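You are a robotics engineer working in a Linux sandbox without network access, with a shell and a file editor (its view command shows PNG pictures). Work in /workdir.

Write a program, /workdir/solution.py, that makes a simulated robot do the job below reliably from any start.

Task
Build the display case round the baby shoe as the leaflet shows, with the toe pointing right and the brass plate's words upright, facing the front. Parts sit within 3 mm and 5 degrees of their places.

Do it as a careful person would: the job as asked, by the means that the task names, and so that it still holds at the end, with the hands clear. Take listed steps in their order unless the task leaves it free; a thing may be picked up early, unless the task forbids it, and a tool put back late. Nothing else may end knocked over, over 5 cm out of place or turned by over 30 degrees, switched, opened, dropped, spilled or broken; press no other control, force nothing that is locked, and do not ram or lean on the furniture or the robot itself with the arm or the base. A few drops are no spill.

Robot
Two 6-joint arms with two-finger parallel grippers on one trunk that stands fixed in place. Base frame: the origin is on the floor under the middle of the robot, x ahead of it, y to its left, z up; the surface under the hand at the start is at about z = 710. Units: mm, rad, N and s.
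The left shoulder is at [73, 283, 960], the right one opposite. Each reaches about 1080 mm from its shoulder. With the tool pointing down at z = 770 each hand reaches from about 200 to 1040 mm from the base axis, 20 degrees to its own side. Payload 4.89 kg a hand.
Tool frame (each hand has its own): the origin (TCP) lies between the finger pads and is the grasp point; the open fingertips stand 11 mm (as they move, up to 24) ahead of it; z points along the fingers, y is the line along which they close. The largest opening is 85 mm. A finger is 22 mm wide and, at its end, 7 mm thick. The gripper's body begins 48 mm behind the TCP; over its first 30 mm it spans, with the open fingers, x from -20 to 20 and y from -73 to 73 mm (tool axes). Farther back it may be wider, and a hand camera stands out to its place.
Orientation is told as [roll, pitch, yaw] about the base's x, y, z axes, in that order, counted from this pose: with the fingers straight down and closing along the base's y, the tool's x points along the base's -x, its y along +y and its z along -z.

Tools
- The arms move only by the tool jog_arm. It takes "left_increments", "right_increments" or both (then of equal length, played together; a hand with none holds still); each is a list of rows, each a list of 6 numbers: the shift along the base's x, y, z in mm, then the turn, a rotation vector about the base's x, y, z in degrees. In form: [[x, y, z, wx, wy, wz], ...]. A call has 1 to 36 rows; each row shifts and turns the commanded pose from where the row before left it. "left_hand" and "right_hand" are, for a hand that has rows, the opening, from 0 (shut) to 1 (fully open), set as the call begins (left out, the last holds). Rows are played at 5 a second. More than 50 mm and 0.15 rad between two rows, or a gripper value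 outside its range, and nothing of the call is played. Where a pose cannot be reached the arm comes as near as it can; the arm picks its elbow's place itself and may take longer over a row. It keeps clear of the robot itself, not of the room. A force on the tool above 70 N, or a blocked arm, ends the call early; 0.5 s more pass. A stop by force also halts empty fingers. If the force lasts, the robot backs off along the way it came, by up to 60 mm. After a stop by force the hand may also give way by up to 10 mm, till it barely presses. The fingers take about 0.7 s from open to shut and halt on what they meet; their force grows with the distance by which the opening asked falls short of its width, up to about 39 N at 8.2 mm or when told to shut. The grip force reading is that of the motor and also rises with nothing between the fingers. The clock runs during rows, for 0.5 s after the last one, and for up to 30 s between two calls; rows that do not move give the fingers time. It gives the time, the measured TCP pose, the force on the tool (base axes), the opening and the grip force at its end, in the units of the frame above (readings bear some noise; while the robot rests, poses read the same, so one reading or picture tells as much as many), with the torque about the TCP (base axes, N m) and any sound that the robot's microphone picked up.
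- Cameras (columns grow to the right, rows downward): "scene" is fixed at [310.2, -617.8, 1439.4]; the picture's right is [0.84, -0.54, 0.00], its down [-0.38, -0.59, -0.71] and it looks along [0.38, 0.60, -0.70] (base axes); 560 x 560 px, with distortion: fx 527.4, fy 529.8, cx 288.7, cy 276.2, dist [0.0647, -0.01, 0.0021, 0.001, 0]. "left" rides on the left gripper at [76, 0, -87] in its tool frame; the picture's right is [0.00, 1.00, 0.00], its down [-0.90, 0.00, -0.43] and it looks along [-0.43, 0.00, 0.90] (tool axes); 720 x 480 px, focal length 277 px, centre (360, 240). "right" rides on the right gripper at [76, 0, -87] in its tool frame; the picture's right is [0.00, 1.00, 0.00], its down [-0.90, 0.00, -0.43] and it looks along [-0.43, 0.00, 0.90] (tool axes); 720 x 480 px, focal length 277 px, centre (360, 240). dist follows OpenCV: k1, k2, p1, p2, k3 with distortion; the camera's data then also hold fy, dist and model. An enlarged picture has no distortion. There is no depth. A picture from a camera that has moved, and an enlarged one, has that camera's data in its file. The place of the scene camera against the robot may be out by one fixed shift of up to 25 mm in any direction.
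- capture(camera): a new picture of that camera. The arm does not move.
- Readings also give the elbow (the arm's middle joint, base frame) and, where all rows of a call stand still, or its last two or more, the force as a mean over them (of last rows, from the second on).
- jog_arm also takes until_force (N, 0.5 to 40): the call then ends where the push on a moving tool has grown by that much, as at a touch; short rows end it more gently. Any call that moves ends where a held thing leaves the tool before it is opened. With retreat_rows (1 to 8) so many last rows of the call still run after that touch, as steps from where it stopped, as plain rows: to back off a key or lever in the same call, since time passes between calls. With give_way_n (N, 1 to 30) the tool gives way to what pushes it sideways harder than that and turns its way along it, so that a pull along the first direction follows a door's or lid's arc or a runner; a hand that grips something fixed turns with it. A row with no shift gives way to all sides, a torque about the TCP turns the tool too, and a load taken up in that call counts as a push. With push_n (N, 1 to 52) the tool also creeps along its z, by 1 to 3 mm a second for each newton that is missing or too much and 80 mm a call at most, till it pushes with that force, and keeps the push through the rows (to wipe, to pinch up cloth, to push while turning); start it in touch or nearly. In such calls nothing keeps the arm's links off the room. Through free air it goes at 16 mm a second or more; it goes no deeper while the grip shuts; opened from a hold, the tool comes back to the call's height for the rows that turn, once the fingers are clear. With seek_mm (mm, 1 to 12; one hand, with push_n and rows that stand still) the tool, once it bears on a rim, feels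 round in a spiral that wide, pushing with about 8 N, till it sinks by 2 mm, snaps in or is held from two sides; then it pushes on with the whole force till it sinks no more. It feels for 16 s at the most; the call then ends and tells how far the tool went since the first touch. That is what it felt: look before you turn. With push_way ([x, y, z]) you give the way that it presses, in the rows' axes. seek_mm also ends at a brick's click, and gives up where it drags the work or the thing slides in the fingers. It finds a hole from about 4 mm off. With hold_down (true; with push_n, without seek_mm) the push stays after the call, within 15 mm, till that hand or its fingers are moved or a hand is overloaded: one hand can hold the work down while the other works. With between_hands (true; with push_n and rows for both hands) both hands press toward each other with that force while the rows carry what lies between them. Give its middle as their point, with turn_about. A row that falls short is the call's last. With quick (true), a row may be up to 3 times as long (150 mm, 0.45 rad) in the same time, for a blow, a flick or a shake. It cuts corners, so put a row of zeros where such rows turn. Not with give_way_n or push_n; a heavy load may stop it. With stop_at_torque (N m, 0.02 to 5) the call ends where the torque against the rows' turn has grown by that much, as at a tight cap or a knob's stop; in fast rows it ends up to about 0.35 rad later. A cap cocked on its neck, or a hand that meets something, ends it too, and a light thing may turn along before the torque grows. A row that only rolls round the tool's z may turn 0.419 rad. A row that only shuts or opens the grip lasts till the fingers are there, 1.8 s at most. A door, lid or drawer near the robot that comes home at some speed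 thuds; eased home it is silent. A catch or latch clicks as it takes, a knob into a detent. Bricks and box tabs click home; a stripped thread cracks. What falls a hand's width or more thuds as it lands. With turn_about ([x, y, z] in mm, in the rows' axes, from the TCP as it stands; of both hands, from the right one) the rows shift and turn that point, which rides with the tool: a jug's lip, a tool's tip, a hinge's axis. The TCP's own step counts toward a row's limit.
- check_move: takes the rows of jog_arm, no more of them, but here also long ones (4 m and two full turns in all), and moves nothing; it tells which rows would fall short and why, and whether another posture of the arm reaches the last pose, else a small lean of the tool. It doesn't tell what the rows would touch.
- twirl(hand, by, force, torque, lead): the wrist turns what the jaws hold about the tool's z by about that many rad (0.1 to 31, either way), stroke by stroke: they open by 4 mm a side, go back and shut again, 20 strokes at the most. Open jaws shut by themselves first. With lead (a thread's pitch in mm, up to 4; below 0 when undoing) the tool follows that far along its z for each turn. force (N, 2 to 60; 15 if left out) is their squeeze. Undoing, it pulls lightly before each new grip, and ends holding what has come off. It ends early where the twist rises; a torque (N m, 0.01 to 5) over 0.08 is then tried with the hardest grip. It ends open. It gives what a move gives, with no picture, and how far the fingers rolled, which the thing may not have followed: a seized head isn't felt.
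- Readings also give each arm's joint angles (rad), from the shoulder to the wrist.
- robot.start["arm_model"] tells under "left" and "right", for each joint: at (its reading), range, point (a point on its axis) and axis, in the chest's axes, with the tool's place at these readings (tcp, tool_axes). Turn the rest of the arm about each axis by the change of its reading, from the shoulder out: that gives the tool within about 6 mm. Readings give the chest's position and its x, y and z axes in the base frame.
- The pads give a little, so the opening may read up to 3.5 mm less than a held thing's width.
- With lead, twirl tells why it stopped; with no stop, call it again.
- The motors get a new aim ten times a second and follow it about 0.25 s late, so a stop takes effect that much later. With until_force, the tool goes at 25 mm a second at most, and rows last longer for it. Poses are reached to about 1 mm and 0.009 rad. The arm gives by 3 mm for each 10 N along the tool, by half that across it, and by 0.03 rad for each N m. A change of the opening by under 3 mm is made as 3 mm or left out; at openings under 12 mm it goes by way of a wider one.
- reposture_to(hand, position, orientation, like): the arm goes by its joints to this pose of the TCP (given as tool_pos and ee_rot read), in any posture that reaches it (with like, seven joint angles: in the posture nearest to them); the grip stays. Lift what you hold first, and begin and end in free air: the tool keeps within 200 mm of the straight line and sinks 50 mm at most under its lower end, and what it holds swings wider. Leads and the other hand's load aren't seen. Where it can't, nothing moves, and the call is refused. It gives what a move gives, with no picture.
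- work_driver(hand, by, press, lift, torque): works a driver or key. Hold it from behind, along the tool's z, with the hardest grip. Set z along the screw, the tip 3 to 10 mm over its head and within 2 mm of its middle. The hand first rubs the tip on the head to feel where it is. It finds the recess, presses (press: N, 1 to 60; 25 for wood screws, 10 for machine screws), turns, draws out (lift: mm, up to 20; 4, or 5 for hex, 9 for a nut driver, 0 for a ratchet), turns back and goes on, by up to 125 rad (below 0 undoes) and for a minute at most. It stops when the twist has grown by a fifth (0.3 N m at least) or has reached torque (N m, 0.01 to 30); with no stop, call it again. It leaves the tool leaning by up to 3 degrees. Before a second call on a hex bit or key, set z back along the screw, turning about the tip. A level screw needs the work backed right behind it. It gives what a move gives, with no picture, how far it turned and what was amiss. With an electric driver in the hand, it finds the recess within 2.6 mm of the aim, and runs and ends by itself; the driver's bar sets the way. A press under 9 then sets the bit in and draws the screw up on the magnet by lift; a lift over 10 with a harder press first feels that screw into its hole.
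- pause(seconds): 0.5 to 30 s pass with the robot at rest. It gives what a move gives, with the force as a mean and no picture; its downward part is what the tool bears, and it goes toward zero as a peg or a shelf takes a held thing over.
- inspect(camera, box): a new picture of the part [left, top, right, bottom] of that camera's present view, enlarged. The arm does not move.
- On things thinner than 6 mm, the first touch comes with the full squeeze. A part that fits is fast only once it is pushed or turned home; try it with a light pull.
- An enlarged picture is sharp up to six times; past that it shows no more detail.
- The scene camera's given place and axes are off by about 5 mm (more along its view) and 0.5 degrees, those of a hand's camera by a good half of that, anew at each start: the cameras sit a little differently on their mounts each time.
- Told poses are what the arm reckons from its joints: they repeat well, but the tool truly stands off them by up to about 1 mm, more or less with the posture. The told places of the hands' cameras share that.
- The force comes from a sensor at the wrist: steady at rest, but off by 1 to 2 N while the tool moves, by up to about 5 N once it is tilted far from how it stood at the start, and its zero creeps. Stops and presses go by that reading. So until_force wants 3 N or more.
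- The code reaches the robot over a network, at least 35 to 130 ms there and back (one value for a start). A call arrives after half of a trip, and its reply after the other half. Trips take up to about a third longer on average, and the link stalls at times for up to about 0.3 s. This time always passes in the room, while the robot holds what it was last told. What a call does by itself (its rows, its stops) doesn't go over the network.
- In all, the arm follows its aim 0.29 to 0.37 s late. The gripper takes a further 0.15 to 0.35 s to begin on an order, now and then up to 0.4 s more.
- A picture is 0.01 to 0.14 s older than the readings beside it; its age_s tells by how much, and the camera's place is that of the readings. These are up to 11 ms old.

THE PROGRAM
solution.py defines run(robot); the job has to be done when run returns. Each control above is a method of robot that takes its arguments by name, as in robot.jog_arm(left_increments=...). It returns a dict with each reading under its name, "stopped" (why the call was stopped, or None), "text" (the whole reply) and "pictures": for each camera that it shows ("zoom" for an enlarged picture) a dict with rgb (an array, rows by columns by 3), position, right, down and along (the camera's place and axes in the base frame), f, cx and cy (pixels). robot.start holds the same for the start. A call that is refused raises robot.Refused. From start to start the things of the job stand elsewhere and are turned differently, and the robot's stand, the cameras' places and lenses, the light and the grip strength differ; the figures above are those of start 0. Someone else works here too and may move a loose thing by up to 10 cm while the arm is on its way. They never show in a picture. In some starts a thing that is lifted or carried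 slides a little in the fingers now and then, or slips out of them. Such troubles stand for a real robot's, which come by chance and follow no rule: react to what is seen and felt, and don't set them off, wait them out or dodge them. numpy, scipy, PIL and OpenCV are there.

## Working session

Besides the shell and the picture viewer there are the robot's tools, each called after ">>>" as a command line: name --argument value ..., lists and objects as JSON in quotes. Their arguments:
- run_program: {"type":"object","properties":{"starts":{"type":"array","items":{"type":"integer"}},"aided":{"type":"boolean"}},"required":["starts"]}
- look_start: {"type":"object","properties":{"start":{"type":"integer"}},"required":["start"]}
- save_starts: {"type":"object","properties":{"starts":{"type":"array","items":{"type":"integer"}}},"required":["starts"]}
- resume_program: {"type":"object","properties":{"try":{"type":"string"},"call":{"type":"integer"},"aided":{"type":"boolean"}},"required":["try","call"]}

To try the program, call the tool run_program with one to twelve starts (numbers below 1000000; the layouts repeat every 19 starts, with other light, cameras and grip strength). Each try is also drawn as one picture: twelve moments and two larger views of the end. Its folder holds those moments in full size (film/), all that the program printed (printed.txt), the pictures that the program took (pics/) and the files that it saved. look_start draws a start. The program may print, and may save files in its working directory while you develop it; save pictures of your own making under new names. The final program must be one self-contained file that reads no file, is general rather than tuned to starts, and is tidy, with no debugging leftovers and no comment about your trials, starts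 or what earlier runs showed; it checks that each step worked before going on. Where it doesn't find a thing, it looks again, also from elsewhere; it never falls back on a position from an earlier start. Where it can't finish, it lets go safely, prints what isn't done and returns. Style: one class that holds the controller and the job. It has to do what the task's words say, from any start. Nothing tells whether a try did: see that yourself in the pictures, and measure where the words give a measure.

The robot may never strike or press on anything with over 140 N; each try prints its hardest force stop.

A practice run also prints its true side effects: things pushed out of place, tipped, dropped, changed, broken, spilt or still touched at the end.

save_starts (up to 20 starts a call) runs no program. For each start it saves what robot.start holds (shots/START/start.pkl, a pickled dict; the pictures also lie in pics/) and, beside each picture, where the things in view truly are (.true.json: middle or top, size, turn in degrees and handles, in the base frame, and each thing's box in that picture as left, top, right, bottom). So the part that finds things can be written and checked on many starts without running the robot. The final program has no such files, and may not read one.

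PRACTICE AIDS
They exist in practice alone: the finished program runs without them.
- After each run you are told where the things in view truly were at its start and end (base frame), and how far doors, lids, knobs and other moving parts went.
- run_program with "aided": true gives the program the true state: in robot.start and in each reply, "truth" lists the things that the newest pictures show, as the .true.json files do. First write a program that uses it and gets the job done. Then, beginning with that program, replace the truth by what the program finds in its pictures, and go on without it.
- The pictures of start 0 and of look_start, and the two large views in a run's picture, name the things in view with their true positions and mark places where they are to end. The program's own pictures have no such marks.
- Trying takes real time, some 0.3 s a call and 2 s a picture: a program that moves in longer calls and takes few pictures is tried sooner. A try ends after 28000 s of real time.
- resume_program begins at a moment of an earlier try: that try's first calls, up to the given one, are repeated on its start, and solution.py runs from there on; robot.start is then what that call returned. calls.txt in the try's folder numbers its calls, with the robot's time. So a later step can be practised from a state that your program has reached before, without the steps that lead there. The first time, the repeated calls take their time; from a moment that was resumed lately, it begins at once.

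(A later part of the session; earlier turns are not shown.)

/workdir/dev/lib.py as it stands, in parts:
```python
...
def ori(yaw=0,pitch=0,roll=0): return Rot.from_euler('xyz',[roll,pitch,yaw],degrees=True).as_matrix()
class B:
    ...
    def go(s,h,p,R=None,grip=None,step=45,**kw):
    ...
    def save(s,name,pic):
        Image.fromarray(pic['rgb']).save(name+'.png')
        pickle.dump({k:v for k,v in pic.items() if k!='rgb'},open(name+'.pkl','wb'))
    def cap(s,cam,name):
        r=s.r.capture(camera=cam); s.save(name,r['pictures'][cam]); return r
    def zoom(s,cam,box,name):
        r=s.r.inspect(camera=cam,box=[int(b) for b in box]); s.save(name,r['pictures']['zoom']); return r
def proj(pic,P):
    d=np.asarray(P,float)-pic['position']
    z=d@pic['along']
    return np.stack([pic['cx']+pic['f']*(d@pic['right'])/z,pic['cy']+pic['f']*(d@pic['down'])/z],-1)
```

```bash
cd /workdir; ls -R runs/002_start0 | head -80; cat runs/002_start0/calls.txt
```

```text
runs/002_start0:
calls.txt
film
film.png
leaf.pkl
leaf.png
leafz.pkl
leafz.png
leafz00.pkl
leafz00.png
leafz01.pkl
leafz01.png
leafz02.pkl
leafz02.png
leafz10.pkl
leafz10.png
leafz11.pkl
leafz11.png
leafz12.pkl
leafz12.png
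leafz20.pkl
leafz20.png
leafz21.pkl
leafz21.png
leafz22.pkl
leafz22.png
pics
printed.txt
solution.py

runs/002_start0/film:
00_0s.png
01_0s.png
02_0s.png
03_5s.png
04_5s.png
05_5s.png
06_5s.png
07_5s.png
08_5s.png
09_7s.png
10_7s.png
11_7s.png

runs/002_start0/pics:
000_left.json
000_left.png
000_right.json
000_right.png
000_scene.json
000_scene.png
002_right.json
002_right.png
003_zoom.json
003_zoom.png
004_zoom.json
004_zoom.png
005_zoom.json
005_zoom.png
006_zoom.json
006_zoom.png
007_zoom.json
007_zoom.png
008_zoom.json
008_zoom.png
009_zoom.json
009_zoom.png
011_zoom.json
011_zoom.png
012_zoom.json
012_zoom.png
013_zoom.json
013_zoom.png
1 2.0 s jog_arm
2 2.1 s capture
3 2.5 s inspect
4 2.9 s inspect
5 3.4 s inspect
6 3.9 s inspect
7 4.4 s inspect
8 4.8 s inspect
9 5.4 s inspect
10 5.9 s inspect
11 6.3 s inspect
12 6.7 s inspect
```

View /workdir/runs/002_start0/leaf.png

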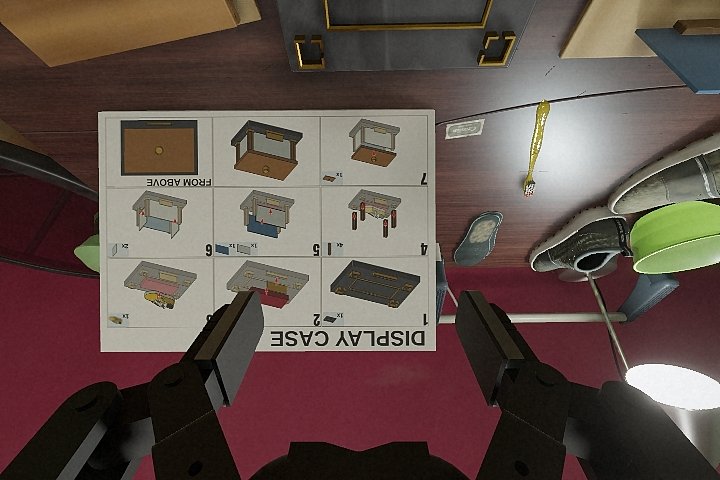

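```bash
cd /workdir; cat dev/lib.py > solution.py; cat >> solution.py <<'E'
def zat(b,cam,P,w,name):
    r=b.r.capture(camera=cam); pic=r['pictures'][cam]
    u,v=proj(pic,P)
    x0=np.clip(u-w/2,0,720-w); y0=np.clip(v-w/3,0,480-w*2/3)
    b.zoom(cam,[x0,y0,x0+w,y0+w*2/3],name)
def run(robot):
    b=B(robot)
    r=b.go('right',[800,-40,1000],ori(0,-35))
    for i,x in enumerate((100,207,316)):
        for j,y in enumerate((110,182,254)):
            b.zoom('right',[x,y,x+120,y+80],f'leafz{i}{j}')
    b.go('right',[800,0,900],ori(0,0))
    b.cap('right','plinth')
    for k,(x,y) in enumerate([(731,-88),(731,88),(807,-88),(807,88),(700,0)]):
        zat(b,'right',[x+8,y,740],120,f'pl{k}')
    b.go('right',[650,0,830],ori(0,-25))
    b.cap('right','plinth_b')
    zat(b,'right',[740,-60,740],240,f'plb0')
    zat(b,'right',[740,60,740],240,f'plb1')
    b.go('right',[650,0,950],ori(0,0))
    b.go('right',[640,-280,900],ori(0,0))
    b.cap('right','lidboard')
    zat(b,'right',[595,-200,740],240,'shoe')
    zat(b,'right',[581,-363,740],120,'plate')
    b.go('right',[520,-330,800],ori(0,-35))
    b.cap('right','lidboard_b')
    zat(b,'right',[595,-200,740],300,'shoe_b')
    zat(b,'right',[581,-363,740],180,'plate_b')
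    zat(b,'right',[762,-261,740],300,'lid_b')
    b.go('left',[730,290,930],ori(0,0))
    b.cap('left','paneboard')
    zat(b,'left',[655,257,818],120,'post')
    zat(b,'left',[721,228,800],240,'pane')
    b.go('left',[560,290,850],ori(0,-35))
    b.cap('left','paneboard_b')
    zat(b,'left',[655,257,768],300,'post_b')
E
```

```text
(no output)
```

>>> run_program --starts '[0]'

```text
start 0: the program ran to its end; ended at 30 s after 53 calls; force stops 0; side effects: none; picture: runs/003_start0/film.png
truly, at the start (base frame, mm): stone plinth middle [769.0, 0.0, 727.0], turned -89.0 degrees; felt pad middle [586.0, 251.0, 727.0], turned -89.0 degrees; baby shoe middle [595.0, -200.0, 743.0], turned 103.0 degrees; corner post middle [653.0, 377.0, 768.0], turned -89.0 degrees; corner post middle [654.0, 317.0, 768.0], turned -89.0 degrees; corner post middle [655.0, 257.0, 768.0], turned -89.0 degrees; corner post middle [656.0, 197.0, 768.0], turned -89.0 degrees; back panel middle [820.0, 310.0, 767.0], turned -89.0 degrees; long pane middle [770.0, 309.0, 767.0], turned -89.0 degrees; short pane middle [719.0, 348.0, 767.0], turned -89.0 degrees; short pane middle [721.0, 228.0, 767.0], turned -89.0 degrees; case lid middle [762.0, -261.0, 741.0], turned -80.0 degrees; brass plate middle [581.0, -363.0, 734.0], turned -80.0 degrees; pane board middle [695.0, 288.0, 722.0], turned -89.0 degrees; black tin lid middle [782.0, 477.0, 727.0], turned -100.0 degrees; black polish tin middle [782.0, 477.0, 719.0], turned -100.0 degrees
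truly, at the end (base frame, mm): stone plinth middle [769.0, 0.0, 727.0], turned -89.0 degrees; felt pad middle [586.0, 251.0, 727.0], turned -89.0 degrees; baby shoe middle [595.0, -200.0, 743.0], turned 103.0 degrees; corner post middle [653.0, 377.0, 768.0], turned -89.0 degrees; corner post middle [654.0, 317.0, 768.0], turned -89.0 degrees; corner post middle [655.0, 257.0, 768.0], turned -89.0 degrees; corner post middle [656.0, 197.0, 768.0], turned -89.0 degrees; back panel middle [820.0, 310.0, 767.0], turned -89.0 degrees; long pane middle [770.0, 309.0, 767.0], turned -89.0 degrees; short pane middle [719.0, 348.0, 767.0], turned -89.0 degrees; short pane middle [721.0, 228.0, 767.0], turned -89.0 degrees; case lid middle [762.0, -261.0, 741.0], turned -80.0 degrees; brass plate middle [581.0, -363.0, 734.0], turned -80.0 degrees; case lid board middle [683.0, -275.0, 722.0], turned -80.0 degrees; pane board middle [695.0, 288.0, 722.0], turned -89.0 degrees; left desk drawer middle [636.0, 337.0, 615.0], slid to 0.0 (shut 0.0, open 260.0)
truly, parts that move: right desk drawer slides from 0 (shut) to 260 (open) mm: 0 at the start, 0 to 0 on the way, 0 at the end; left desk drawer slides from 0 (shut) to 260 (open) mm: 0 at the start, 0 to 0 on the way, 0 at the end
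go right [ 800  -40 1000] -> [799.9, -40.4, 1001.0] [0.003, -0.602, -0.004] [-0.6, -3.0, -0.4] 85.2 None
go right [800   0 900] -> [800.1, 0.1, 899.6] [-0.002, -0.014, 0.0] [-0.2, -0.2, 0.3] 85.2 None
go right [650   0 830] -> [649.8, -0.5, 830.5] [0.003, -0.433, 0.002] [0.0, -2.1, -0.5] 85.2 None
go right [650   0 950] -> [650.3, 0.6, 949.6] [0.0, 0.002, 0.003] [-0.2, -0.2, -0.2] 85.2 None
go right [ 640 -280  900] -> [639.8, -280.1, 899.6] [0.004, 0.002, 0.004] [-0.1, 0.0, 0.2] 85.2 None
go right [ 520 -330  800] -> [519.8, -330.1, 800.4] [-0.007, -0.613, 0.0] [0.0, -2.6, -0.7] 85.2 None
go left [730 290 930] -> [729.8, 289.9, 929.5] [0.0, 0.002, 0.0] [0.0, -0.1, -0.2] 85.2 None
go left [560 290 850] -> [559.7, 290.3, 850.4] [0.003, -0.616, -0.002] [0.3, 1.0, -0.6] 85.2 None
```

```bash
cd /workdir; cat > dev/mont.py <<'E'
import sys
from PIL import Image
def mont(files,cols,out,rot=0,scale=1):
    ims=[Image.open(f).convert('RGB') for f in files]
    if rot: ims=[i.rotate(rot) for i in ims]
    if scale!=1: ims=[i.resize((int(i.width*scale),int(i.height*scale)),Image.LANCZOS) for i in ims]
    w=max(i.width for i in ims);h=max(i.height for i in ims)
    M=Image.new('RGB',(w*cols,h*((len(ims)+cols-1)//cols)))
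    for i,im in enumerate(ims): M.paste(im,((i%cols)*w,(i//cols)*h))
    M.save(out)
if __name__=='__main__':
    mont(sys.argv[5:],int(sys.argv[2]),sys.argv[1],int(sys.argv[3]),float(sys.argv[4]))
E
R=runs/003_start0; python3 dev/mont.py dev/a.png 3 180 0.9 $R/leafz{2,1,0}2.png $R/leafz{2,1,0}1.png $R/leafz{2,1,0}0.png
python3 dev/mont.py dev/b.png 3 0 0.9 $R/plinth.png $R/pl{0,1,2,3,4}.png $R/plinth_b.png $R/plb{0,1}.png
python3 dev/mont.py dev/c.png 3 0 0.9 $R/lidboard.png $R/shoe.png $R/plate.png $R/lidboard_b.png $R/shoe_b.png $R/plate_b.png $R/lid_b.png
python3 dev/mont.py dev/d.png 3 0 0.9 $R/paneboard.png $R/post.png $R/pane.png $R/paneboard_b.png $R/post_b.png
```

```text
(no output)
```

View /workdir/dev/a.png

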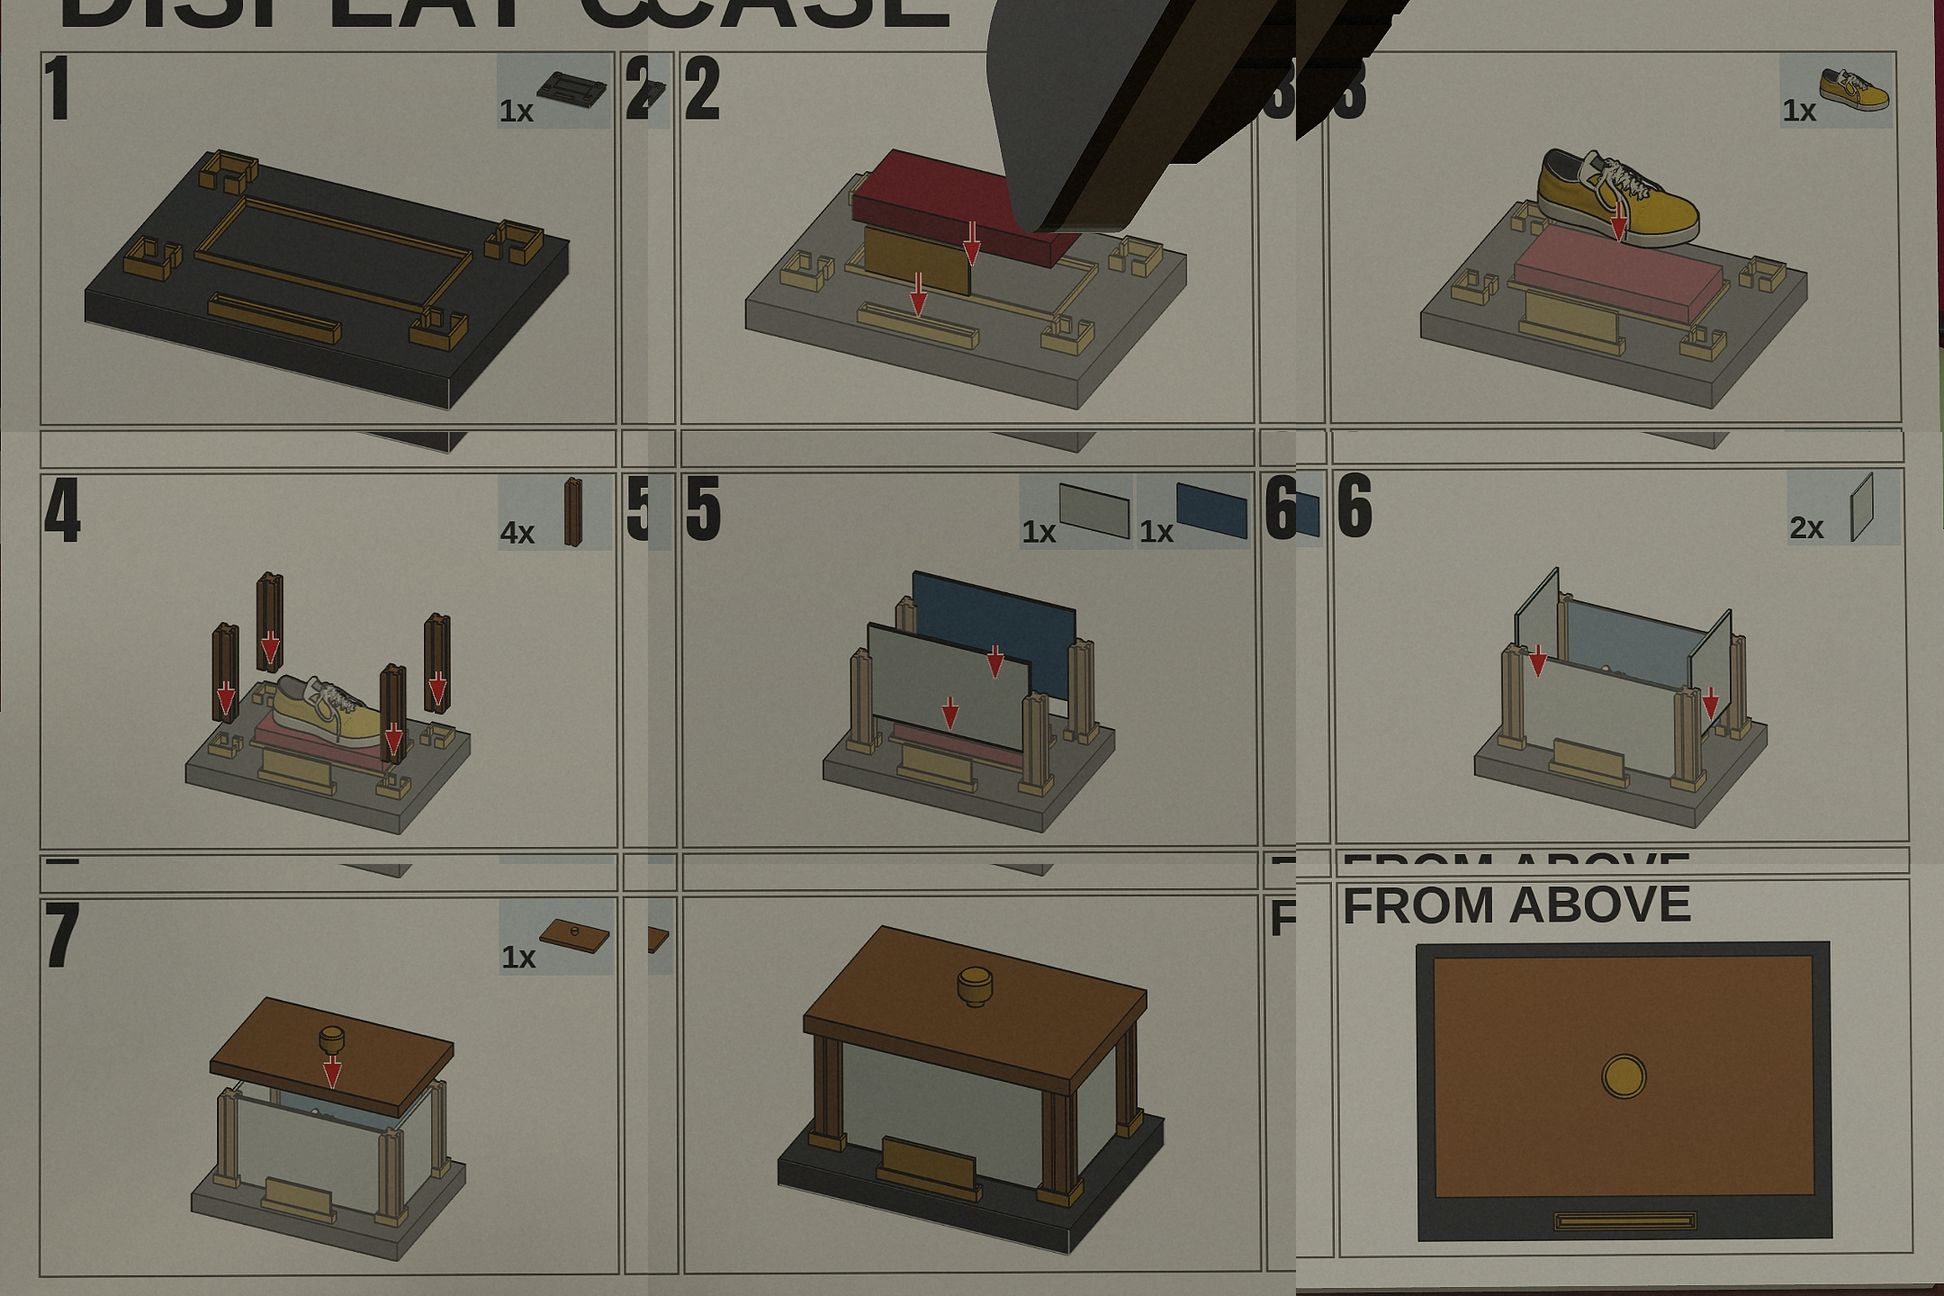

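View /workdir/dev/b.png

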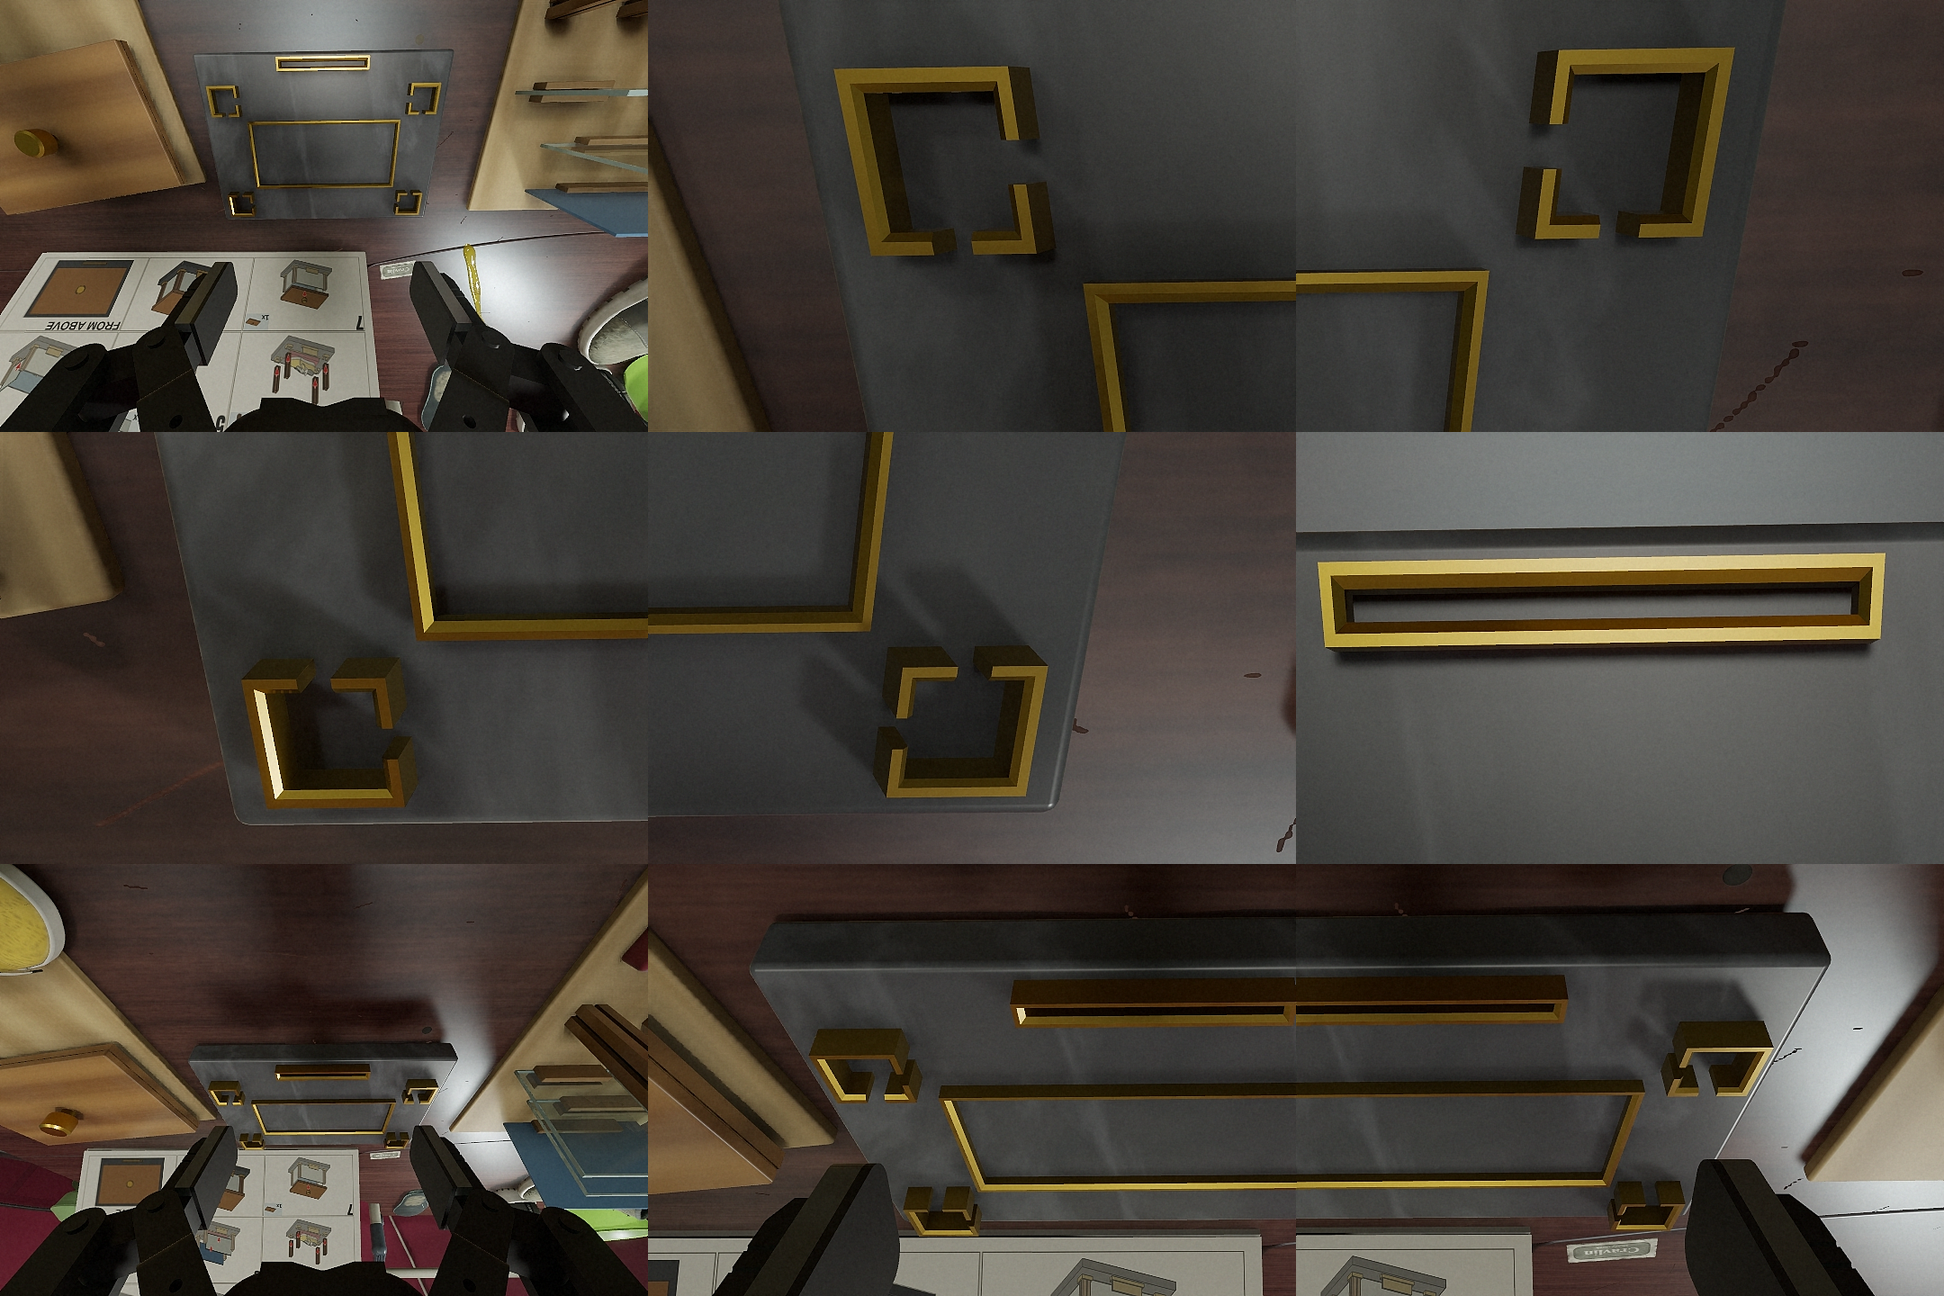

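View /workdir/dev/c.png

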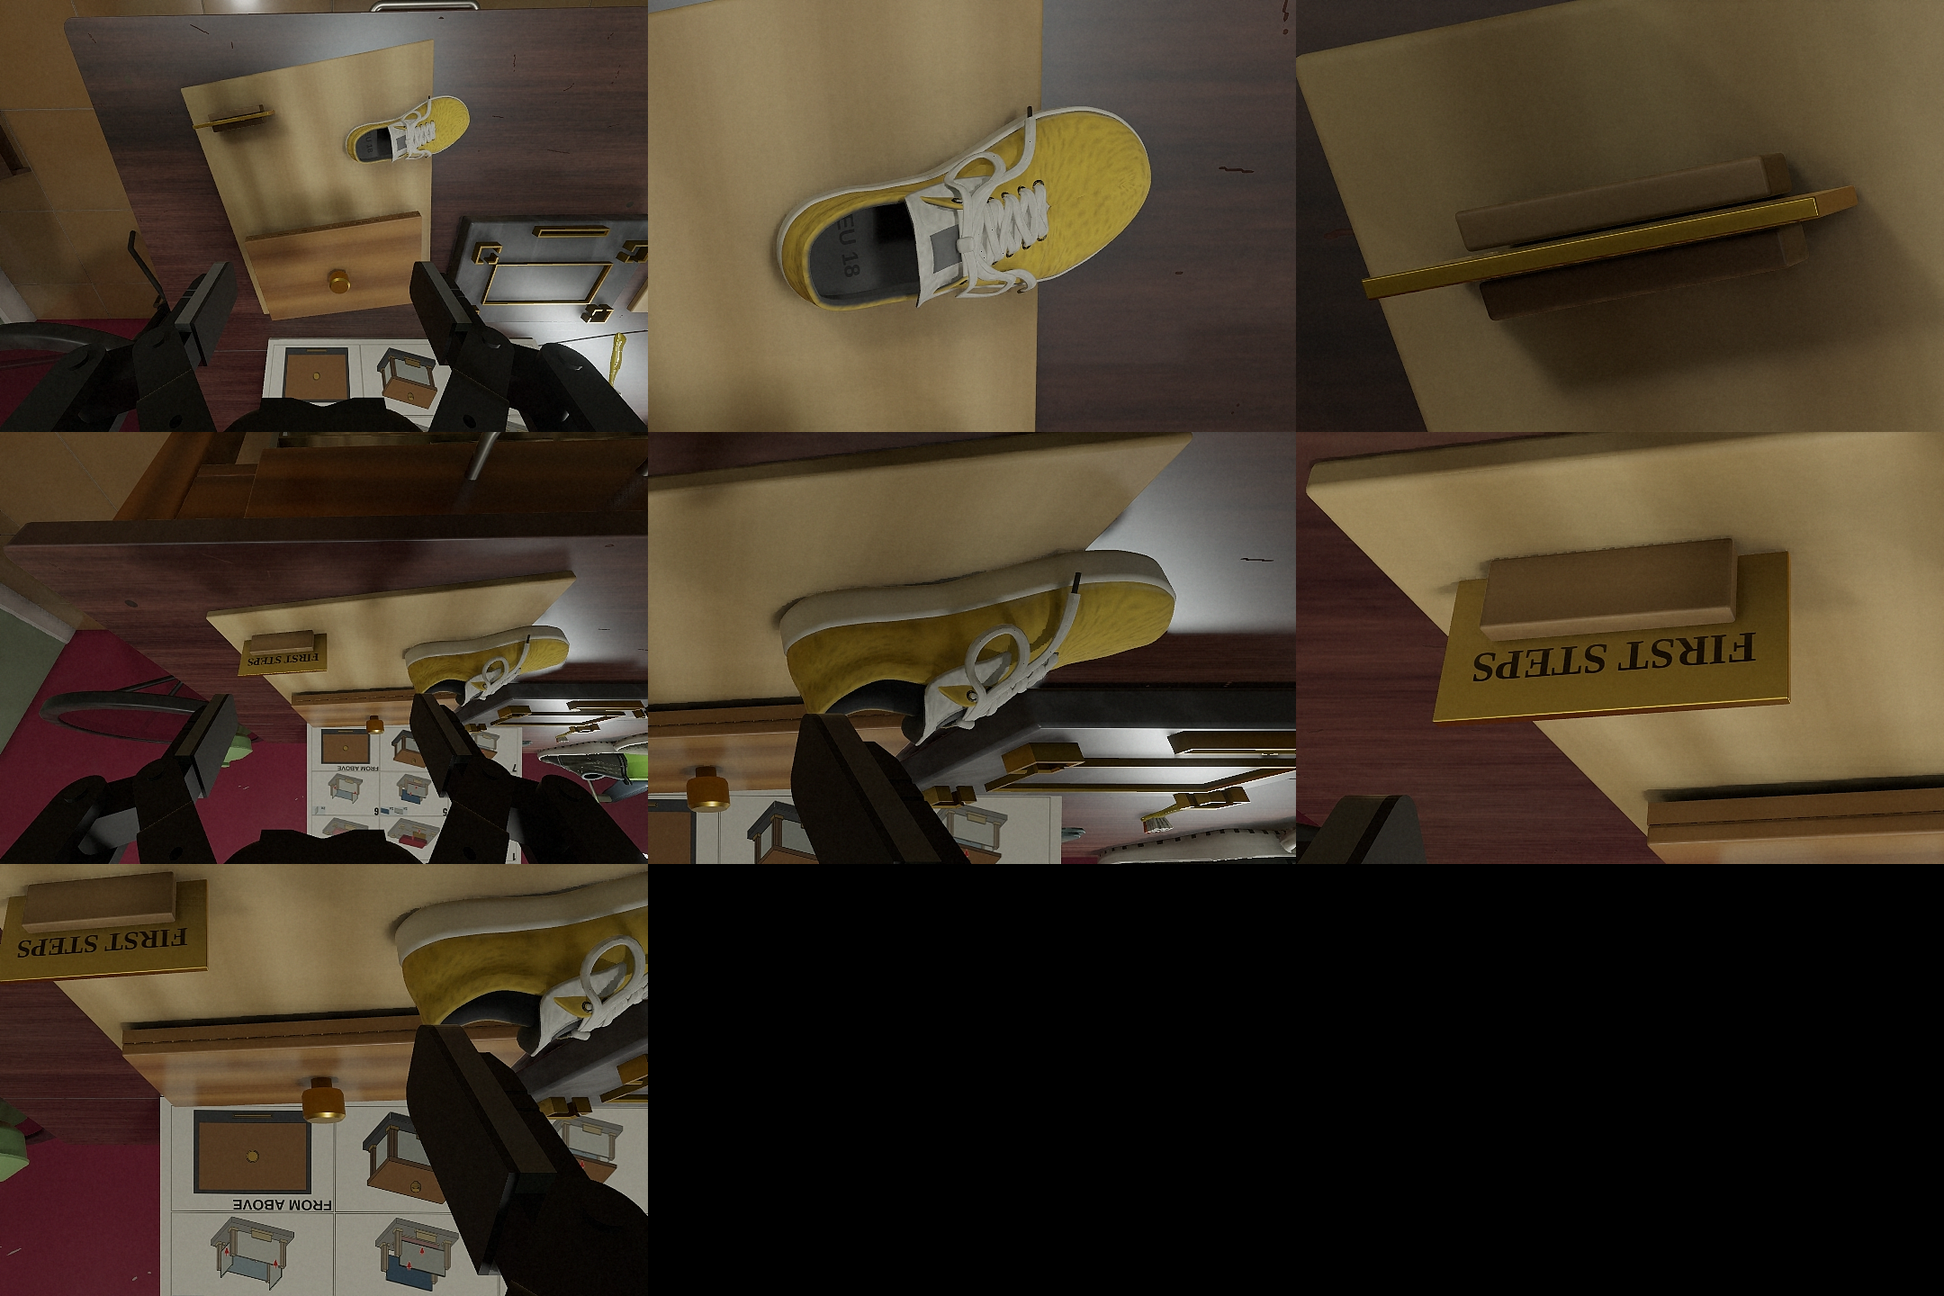

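View /workdir/dev/d.png

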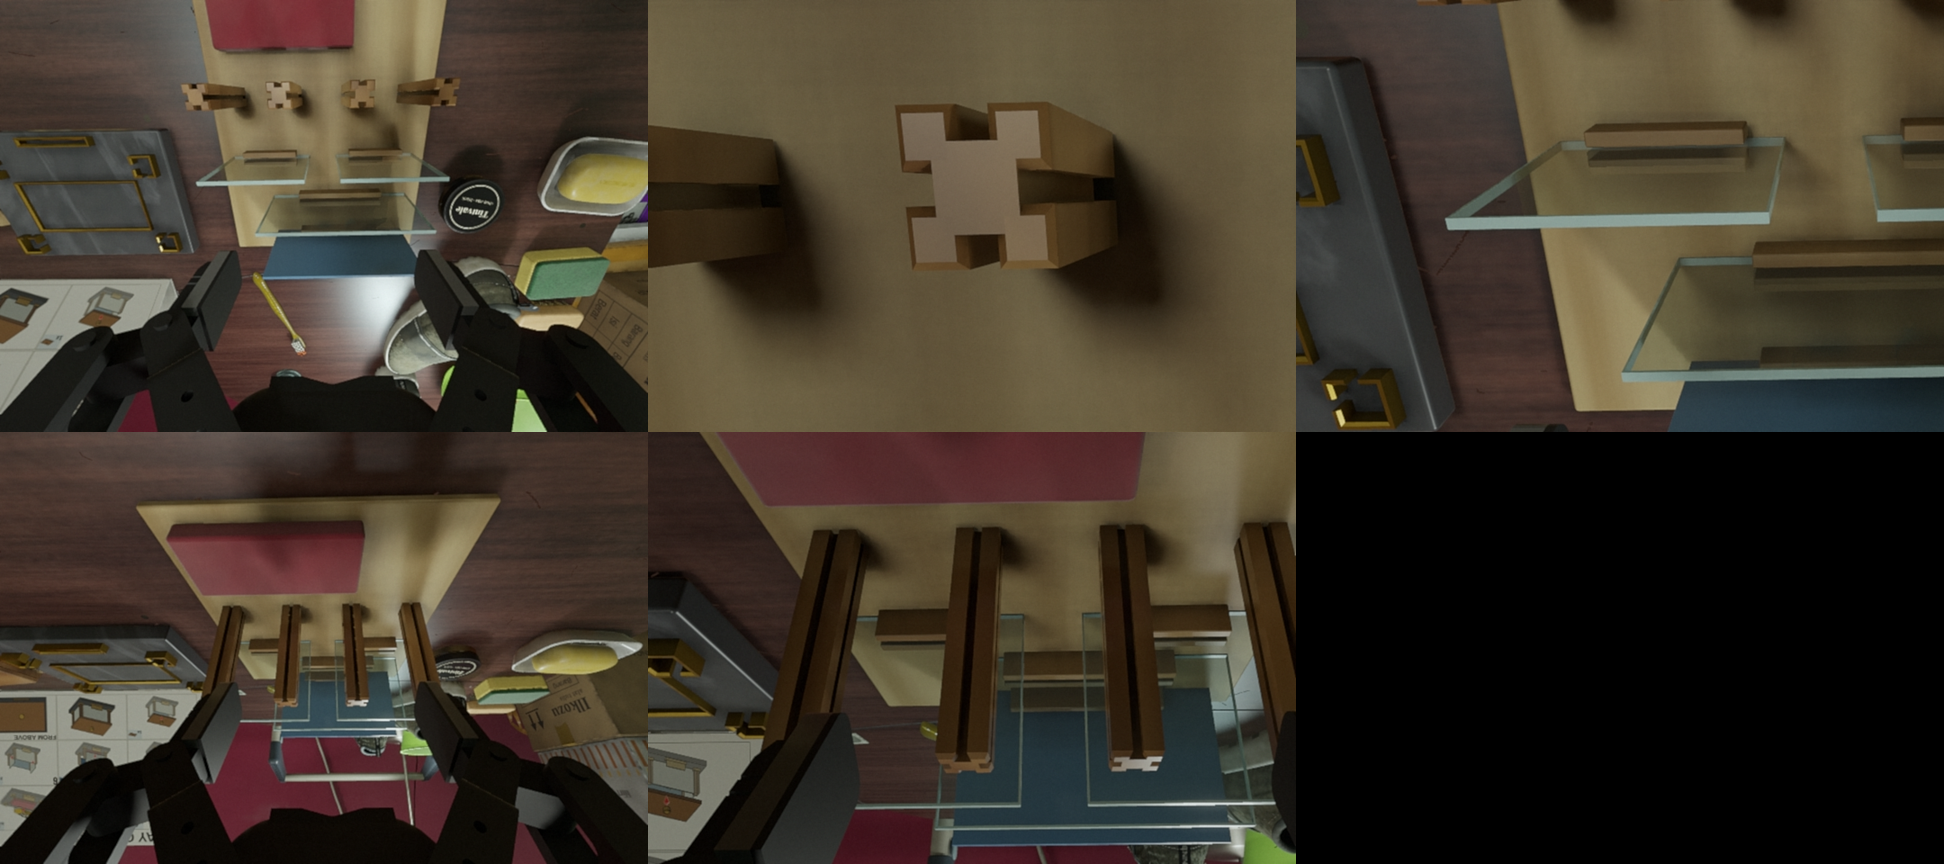

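```bash
cd /workdir; cat > dev/kin.py <<'E'
import numpy as np, json, pickle
from scipy.spatial.transform import Rotation as Rot
R0=np.diag([-1.,1.,-1.])
def truth(i):
    T={}
    for cam in ['scene','left','right']:
        for t in json.load(open(f'/workdir/shots/{i}/pics/000_{cam}.true.json'))['things']:
            T[(t['name'],tuple(t['centre']))]=t
    D={}
    for k in sorted(T): D.setdefault(k[0],[]).append(T[k])
    return D
def ext(h,p,Rt):
    """shoulder-to-wrist1 distance (max 817) for both wrist branches"""
    s=1 if h=='left' else -1
    b=np.array([60,420*s,960.])
    z=Rt[:,2]; w=np.array(p)-242*z-b
    r=np.hypot(w[0],w[1]); a=np.arctan2(w[1],w[0])+s*np.arcsin(127/r)
    u=np.array([np.cos(a),np.sin(a),0]); n=np.array([-u[1],u[0],0])
    x5=np.cross(z,n); x5/=np.linalg.norm(x5)
    w1=w-100*x5+s*127*n
    return np.linalg.norm(w1), np.degrees(np.arccos(z@n))
def tool(yaw,pitch): return Rot.from_euler('xyz',[0,pitch,yaw],degrees=True).as_matrix()@R0
if __name__=='__main__':
    print(ext('left',[656.7,341.4,1060.2],R0), np.linalg.norm([545-60,458.6-420,342.2]))
    for i in range(19):
        D=truth(i); pl=D['stone plinth'][0]; c=np.array(pl['centre'][:2]); a=pl['yaw']+90
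        Rz=Rot.from_euler('z',a,degrees=True).as_matrix()[:2,:2]
        def P(x,y,z): return list(c+Rz@[x,y])+[z]
        def e(h,p,yaw,pit): return int(ext(h,p,tool(yaw+a,pit))[0])
        print(i,c,a,'post FR',[e('left',P(62,-88,830),0,p) for p in (0,-20,-35,-50)],'R',e('right',P(62,88,830),0,0),
          '| back',[e('left',P(62,0,930),-90,p) for p in (0,-20,-35,-50)],'R',[e('right',P(62,0,930),90,p) for p in (0,-35,-50)],
          '| pad',e('left',P(12,0,760),-90,0),e('left',P(12,0,760),-90,-35),'| lid',e('right',P(12,0,880),0,0),e('right',P(12,0,880),0,-30))
E
python3 dev/kin.py
```

```text
(np.float64(596.2719068146862), np.float64(90.0)) 594.8241757023667
0 [769.   0.] 1.0 post FR [822, 755, 717, 698] R 821 | back [796, 754, 725, 702] R [797, 731, 709] | pad 725 662 | lid 742 637
1 [906.  45.] -4.0 post FR [914, 839, 797, 774] R 964 | back [900, 873, 856, 841] R [934, 860, 837] | pad 829 790 | lid 882 781
2 [ 747. -111.] -7.0 post FR [866, 798, 760, 740] R 751 | back [840, 798, 771, 748] R [728, 658, 635] | pad 770 708 | lid 672 567
3 [828. -59.] -2.0 post FR [902, 833, 795, 775] R 844 | back [876, 836, 809, 787] R [823, 761, 741] | pad 807 747 | lid 767 659
4 [756. -40.] 2.0 post FR [835, 770, 734, 716] R 788 | back [804, 757, 725, 699] R [769, 709, 689] | pad 735 664 | lid 712 603
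5 [817. -20.] 5.0 post FR [876, 811, 775, 757] R 848 | back [845, 797, 766, 741] R [832, 780, 764] | pad 777 706 | lid 775 663
6 [ 735. -106.] 1.0 post FR [858, 796, 762, 745] R 737 | back [823, 771, 737, 710] R [723, 670, 653] | pad 756 679 | lid 664 552
7 [826. 116.] -1.0 post FR [814, 739, 697, 674] R 936 | back [801, 774, 755, 741] R [902, 822, 797] | pad 726 687 | lid 851 754
8 [ 820. -233.] -18.0 post FR [993, 920, 879, 856] R 781 | back [975, 944, 923, 906] R [756, 685, 661] | pad 906 860 | lid 701 597
9 [874.  16.] 4.0 post FR [906, 838, 800, 779] R 916 | back [880, 839, 811, 789] R [897, 842, 824] | pad 811 750 | lid 841 732
10 [ 777. -108.] -5.0 post FR [889, 821, 783, 763] R 778 | back [861, 819, 790, 768] R [757, 693, 672] | pad 792 729 | lid 701 593
11 [783.   3.] -3.0 post FR [830, 759, 719, 698] R 837 | back [809, 772, 748, 728] R [809, 734, 709] | pad 736 683 | lid 755 654
12 [891. -45.] -4.0 post FR [946, 874, 834, 812] R 908 | back [925, 890, 867, 849] R [884, 819, 799] | pad 855 805 | lid 829 723
13 [ 832. -152.] -2.0 post FR [961, 896, 859, 840] R 807 | back [929, 882, 851, 827] R [794, 747, 732] | pad 863 793 | lid 736 623
14 [785.  44.] -6.0 post FR [807, 732, 691, 668] R 863 | back [794, 765, 746, 731] R [828, 742, 715] | pad 719 678 | lid 777 683
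15 [ 726. -130.] -7.0 post FR [863, 796, 758, 739] R 724 | back [835, 791, 761, 738] R [702, 634, 611] | pad 765 700 | lid 646 540
16 [ 786. -151.] -8.0 post FR [921, 852, 814, 794] R 770 | back [894, 853, 826, 804] R [750, 686, 665] | pad 826 765 | lid 693 585
17 [742. -76.] -2.0 post FR [843, 777, 741, 722] R 760 | back [814, 768, 737, 713] R [739, 675, 654] | pad 744 676 | lid 683 575
18 [803. -14.] 4.0 post FR [860, 795, 758, 740] R 840 | back [830, 784, 753, 729] R [822, 766, 748] | pad 762 693 | lid 765 655
```

View /workdir/runs/003_start0/film.png

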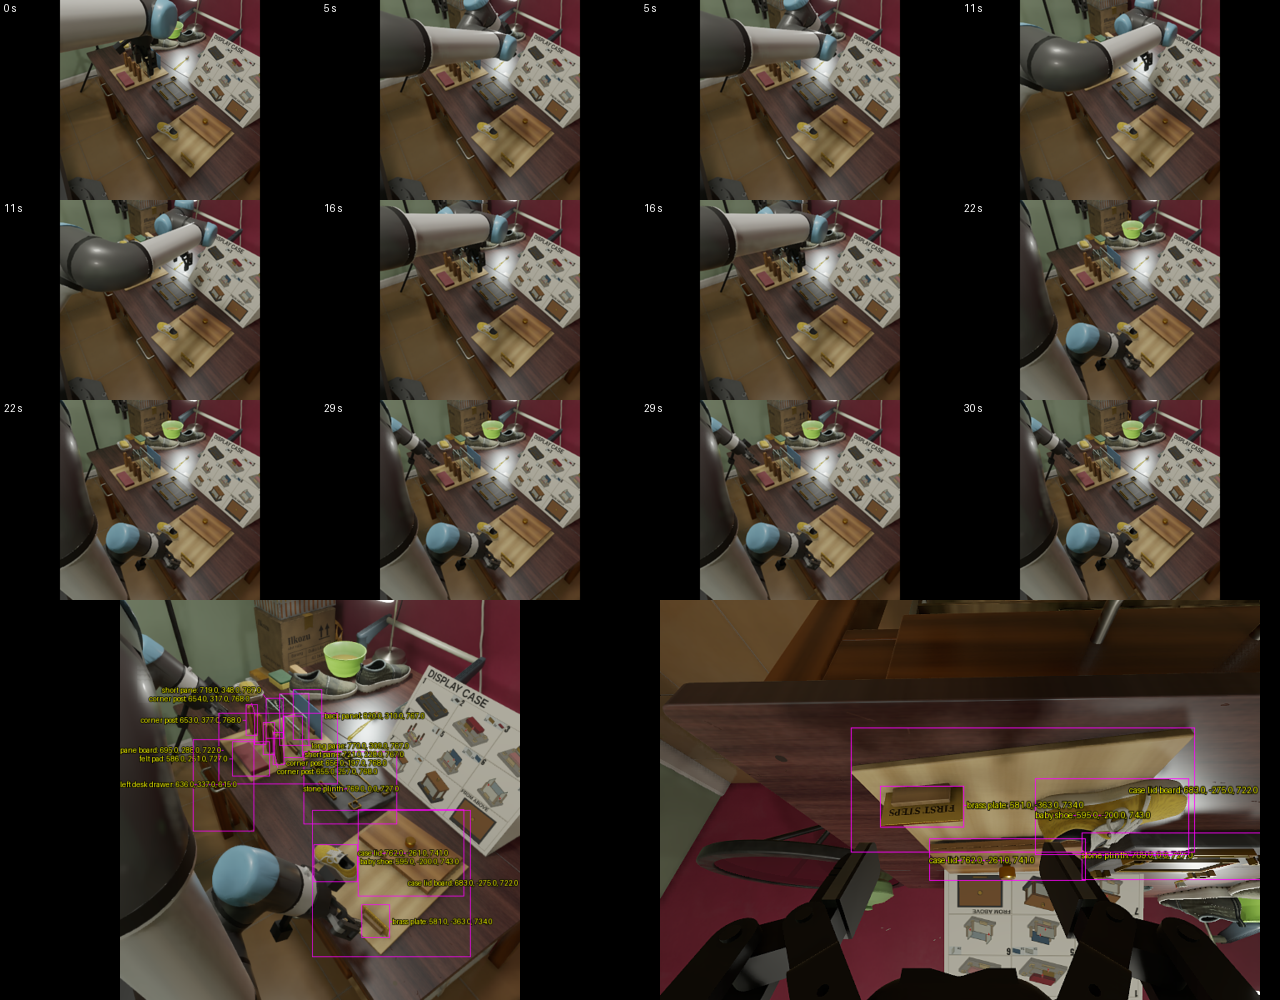

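>>> save_starts --starts '[19,20,21,22,23,24,25,26,27,28,29,30,31,32,33,34,35,36,37,39]'

```text
shots/19: start.pkl, pics/000_scene.true.json, pics/000_right.true.json, pics/000_left.true.json
shots/20: start.pkl, pics/000_scene.true.json, pics/000_right.true.json, pics/000_left.true.json
shots/21: start.pkl, pics/000_scene.true.json, pics/000_right.true.json, pics/000_left.true.json
shots/22: start.pkl, pics/000_scene.true.json, pics/000_right.true.json, pics/000_left.true.json
shots/23: start.pkl, pics/000_scene.true.json, pics/000_right.true.json, pics/000_left.true.json
shots/24: start.pkl, pics/000_scene.true.json, pics/000_right.true.json, pics/000_left.true.json
shots/25: start.pkl, pics/000_scene.true.json, pics/000_right.true.json, pics/000_left.true.json
shots/26: start.pkl, pics/000_scene.true.json, pics/000_right.true.json, pics/000_left.true.json
shots/27: start.pkl, pics/000_scene.true.json, pics/000_right.true.json, pics/000_left.true.json
shots/28: start.pkl, pics/000_scene.true.json, pics/000_right.true.json, pics/000_left.true.json
shots/29: start.pkl, pics/000_scene.true.json, pics/000_right.true.json, pics/000_left.true.json
shots/30: start.pkl, pics/000_scene.true.json, pics/000_right.true.json, pics/000_left.true.json
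shots/31: start.pkl, pics/000_scene.true.json, pics/000_right.true.json, pics/000_left.true.json
shots/32: start.pkl, pics/000_scene.true.json, pics/000_right.true.json, pics/000_left.true.json
shots/33: start.pkl, pics/000_scene.true.json, pics/000_right.true.json, pics/000_left.true.json
shots/34: start.pkl, pics/000_scene.true.json, pics/000_right.true.json, pics/000_left.true.json
shots/35: start.pkl, pics/000_scene.true.json, pics/000_right.true.json, pics/000_left.true.json
shots/36: start.pkl, pics/000_scene.true.json, pics/000_right.true.json, pics/000_left.true.json
shots/37: start.pkl, pics/000_scene.true.json, pics/000_right.true.json, pics/000_left.true.json
shots/39: start.pkl, pics/000_scene.true.json, pics/000_right.true.json, pics/000_left.true.json
```

```bash
cd /workdir; python3 - <<'E'
import sys; sys.path.insert(0,'dev')
from kin import *
for i in list(range(19)):
    out=[]
    for j in (i,i+19,i+38):
        try: D=truth(j)
        except Exception: continue
        out.append(' '.join(f"{n.split()[-1]}{[int(x) for x in D[n][0]['centre']]}{int(D[n][0]['yaw'])}" for n in ('stone plinth','baby shoe','back panel') if n in D))
    print(i,' || '.join(out))
E
```

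```text
0 plinth[769, 0, 727]-89 shoe[595, -200, 743]103 panel[820, 310, 767]-89 || plinth[769, 0, 727]-89 shoe[595, -200, 743]103 panel[820, 309, 767]-89
1 plinth[906, 45, 727]-94 shoe[789, -157, 743]26 panel[945, 364, 767]-84 || plinth[906, 45, 727]-94 shoe[789, -157, 743]26 panel[945, 364, 767]-84 || plinth[906, 45, 727]-94 shoe[789, -157, 743]26 panel[945, 364, 767]-84
2 plinth[747, -111, 727]-97 shoe[639, -362, 743]-67 panel[807, 209, 767]-89 || plinth[747, -111, 727]-97 shoe[639, -362, 743]-67 panel[807, 209, 767]-89
3 plinth[828, -59, 727]-92 shoe[701, -241, 743]-161 panel[940, 237, 767]-92 || plinth[828, -59, 727]-92 shoe[701, -240, 743]-161 panel[940, 237, 767]-92
4 plinth[756, -40, 727]-88 shoe[635, -277, 743]-2 panel[835, 275, 767]-88 || plinth[756, -40, 727]-88 shoe[635, -277, 743]-2 panel[835, 275, 767]-88
5 plinth[817, -20, 727]-85 shoe[705, -254, 743]-66 panel[905, 287, 767]-92 || plinth[817, -20, 727]-85 shoe[705, -254, 743]-66 panel[905, 287, 767]-92
6 plinth[735, -106, 727]-89 shoe[653, -327, 743]-50 panel[831, 196, 767]-89 || plinth[735, -106, 727]-89 shoe[653, -327, 743]-50 panel[831, 196, 767]-89
7 plinth[826, 116, 727]-91 shoe[735, -113, 743]121 panel[867, 437, 767]-84 || plinth[826, 116, 727]-91 shoe[735, -113, 743]121 panel[867, 437, 767]-84
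8 plinth[820, -233, 727]-108 shoe[663, -397, 743]166 panel[930, 73, 767]-97 || plinth[820, -233, 727]-108 shoe[663, -397, 743]166 panel[930, 73, 767]-97
9 plinth[874, 16, 727]-86 shoe[748, -194, 743]39 panel[948, 342, 767]-88 || plinth[874, 16, 727]-86 shoe[748, -194, 743]39 panel[948, 342, 767]-88
10 plinth[777, -108, 727]-95 shoe[622, -269, 743]-88 panel[878, 200, 767]-96 || plinth[777, -108, 727]-95 shoe[622, -269, 743]-89 panel[878, 199, 767]-96
11 plinth[783, 3, 727]-93 shoe[680, -196, 743]-65 panel[899, 298, 767]-93 || plinth[783, 3, 727]-93 shoe[680, -196, 743]-65 panel[899, 298, 767]-93
12 plinth[891, -45, 727]-94 shoe[775, -228, 743]-21 panel[1013, 247, 767]-94 || plinth[891, -45, 727]-94 shoe[775, -228, 743]-21 panel[1013, 247, 767]-94
13 plinth[832, -152, 727]-92 shoe[718, -377, 743]115 panel[943, 144, 767]-92 || plinth[832, -152, 727]-92 shoe[718, -377, 743]115 panel[943, 144, 767]-92
14 plinth[785, 44, 727]-96 shoe[676, -177, 743]117 panel[843, 364, 767]-88 || plinth[785, 45, 727]-96 shoe[676, -177, 743]117 panel[843, 364, 767]-88
15 plinth[726, -130, 727]-97 shoe[572, -318, 743]6 panel[832, 178, 767]-95 || plinth[726, -130, 727]-97 shoe[572, -318, 743]6 panel[832, 178, 767]-95
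16 plinth[786, -151, 727]-98 shoe[645, -355, 743]-77 panel[917, 141, 767]-97 || plinth[786, -151, 727]-98 shoe[645, -355, 743]-77 panel[917, 141, 767]-97
17 plinth[742, -76, 727]-92 shoe[618, -260, 743]-166 panel[843, 228, 767]-92 || plinth[742, -76, 727]-92 shoe[618, -260, 743]-166 panel[843, 228, 767]-92
18 plinth[803, -14, 727]-86 shoe[667, -233, 743]165 panel[896, 298, 767]-92 || plinth[803, -14, 727]-86 shoe[667, -233, 743]165 panel[896, 298, 767]-92
```

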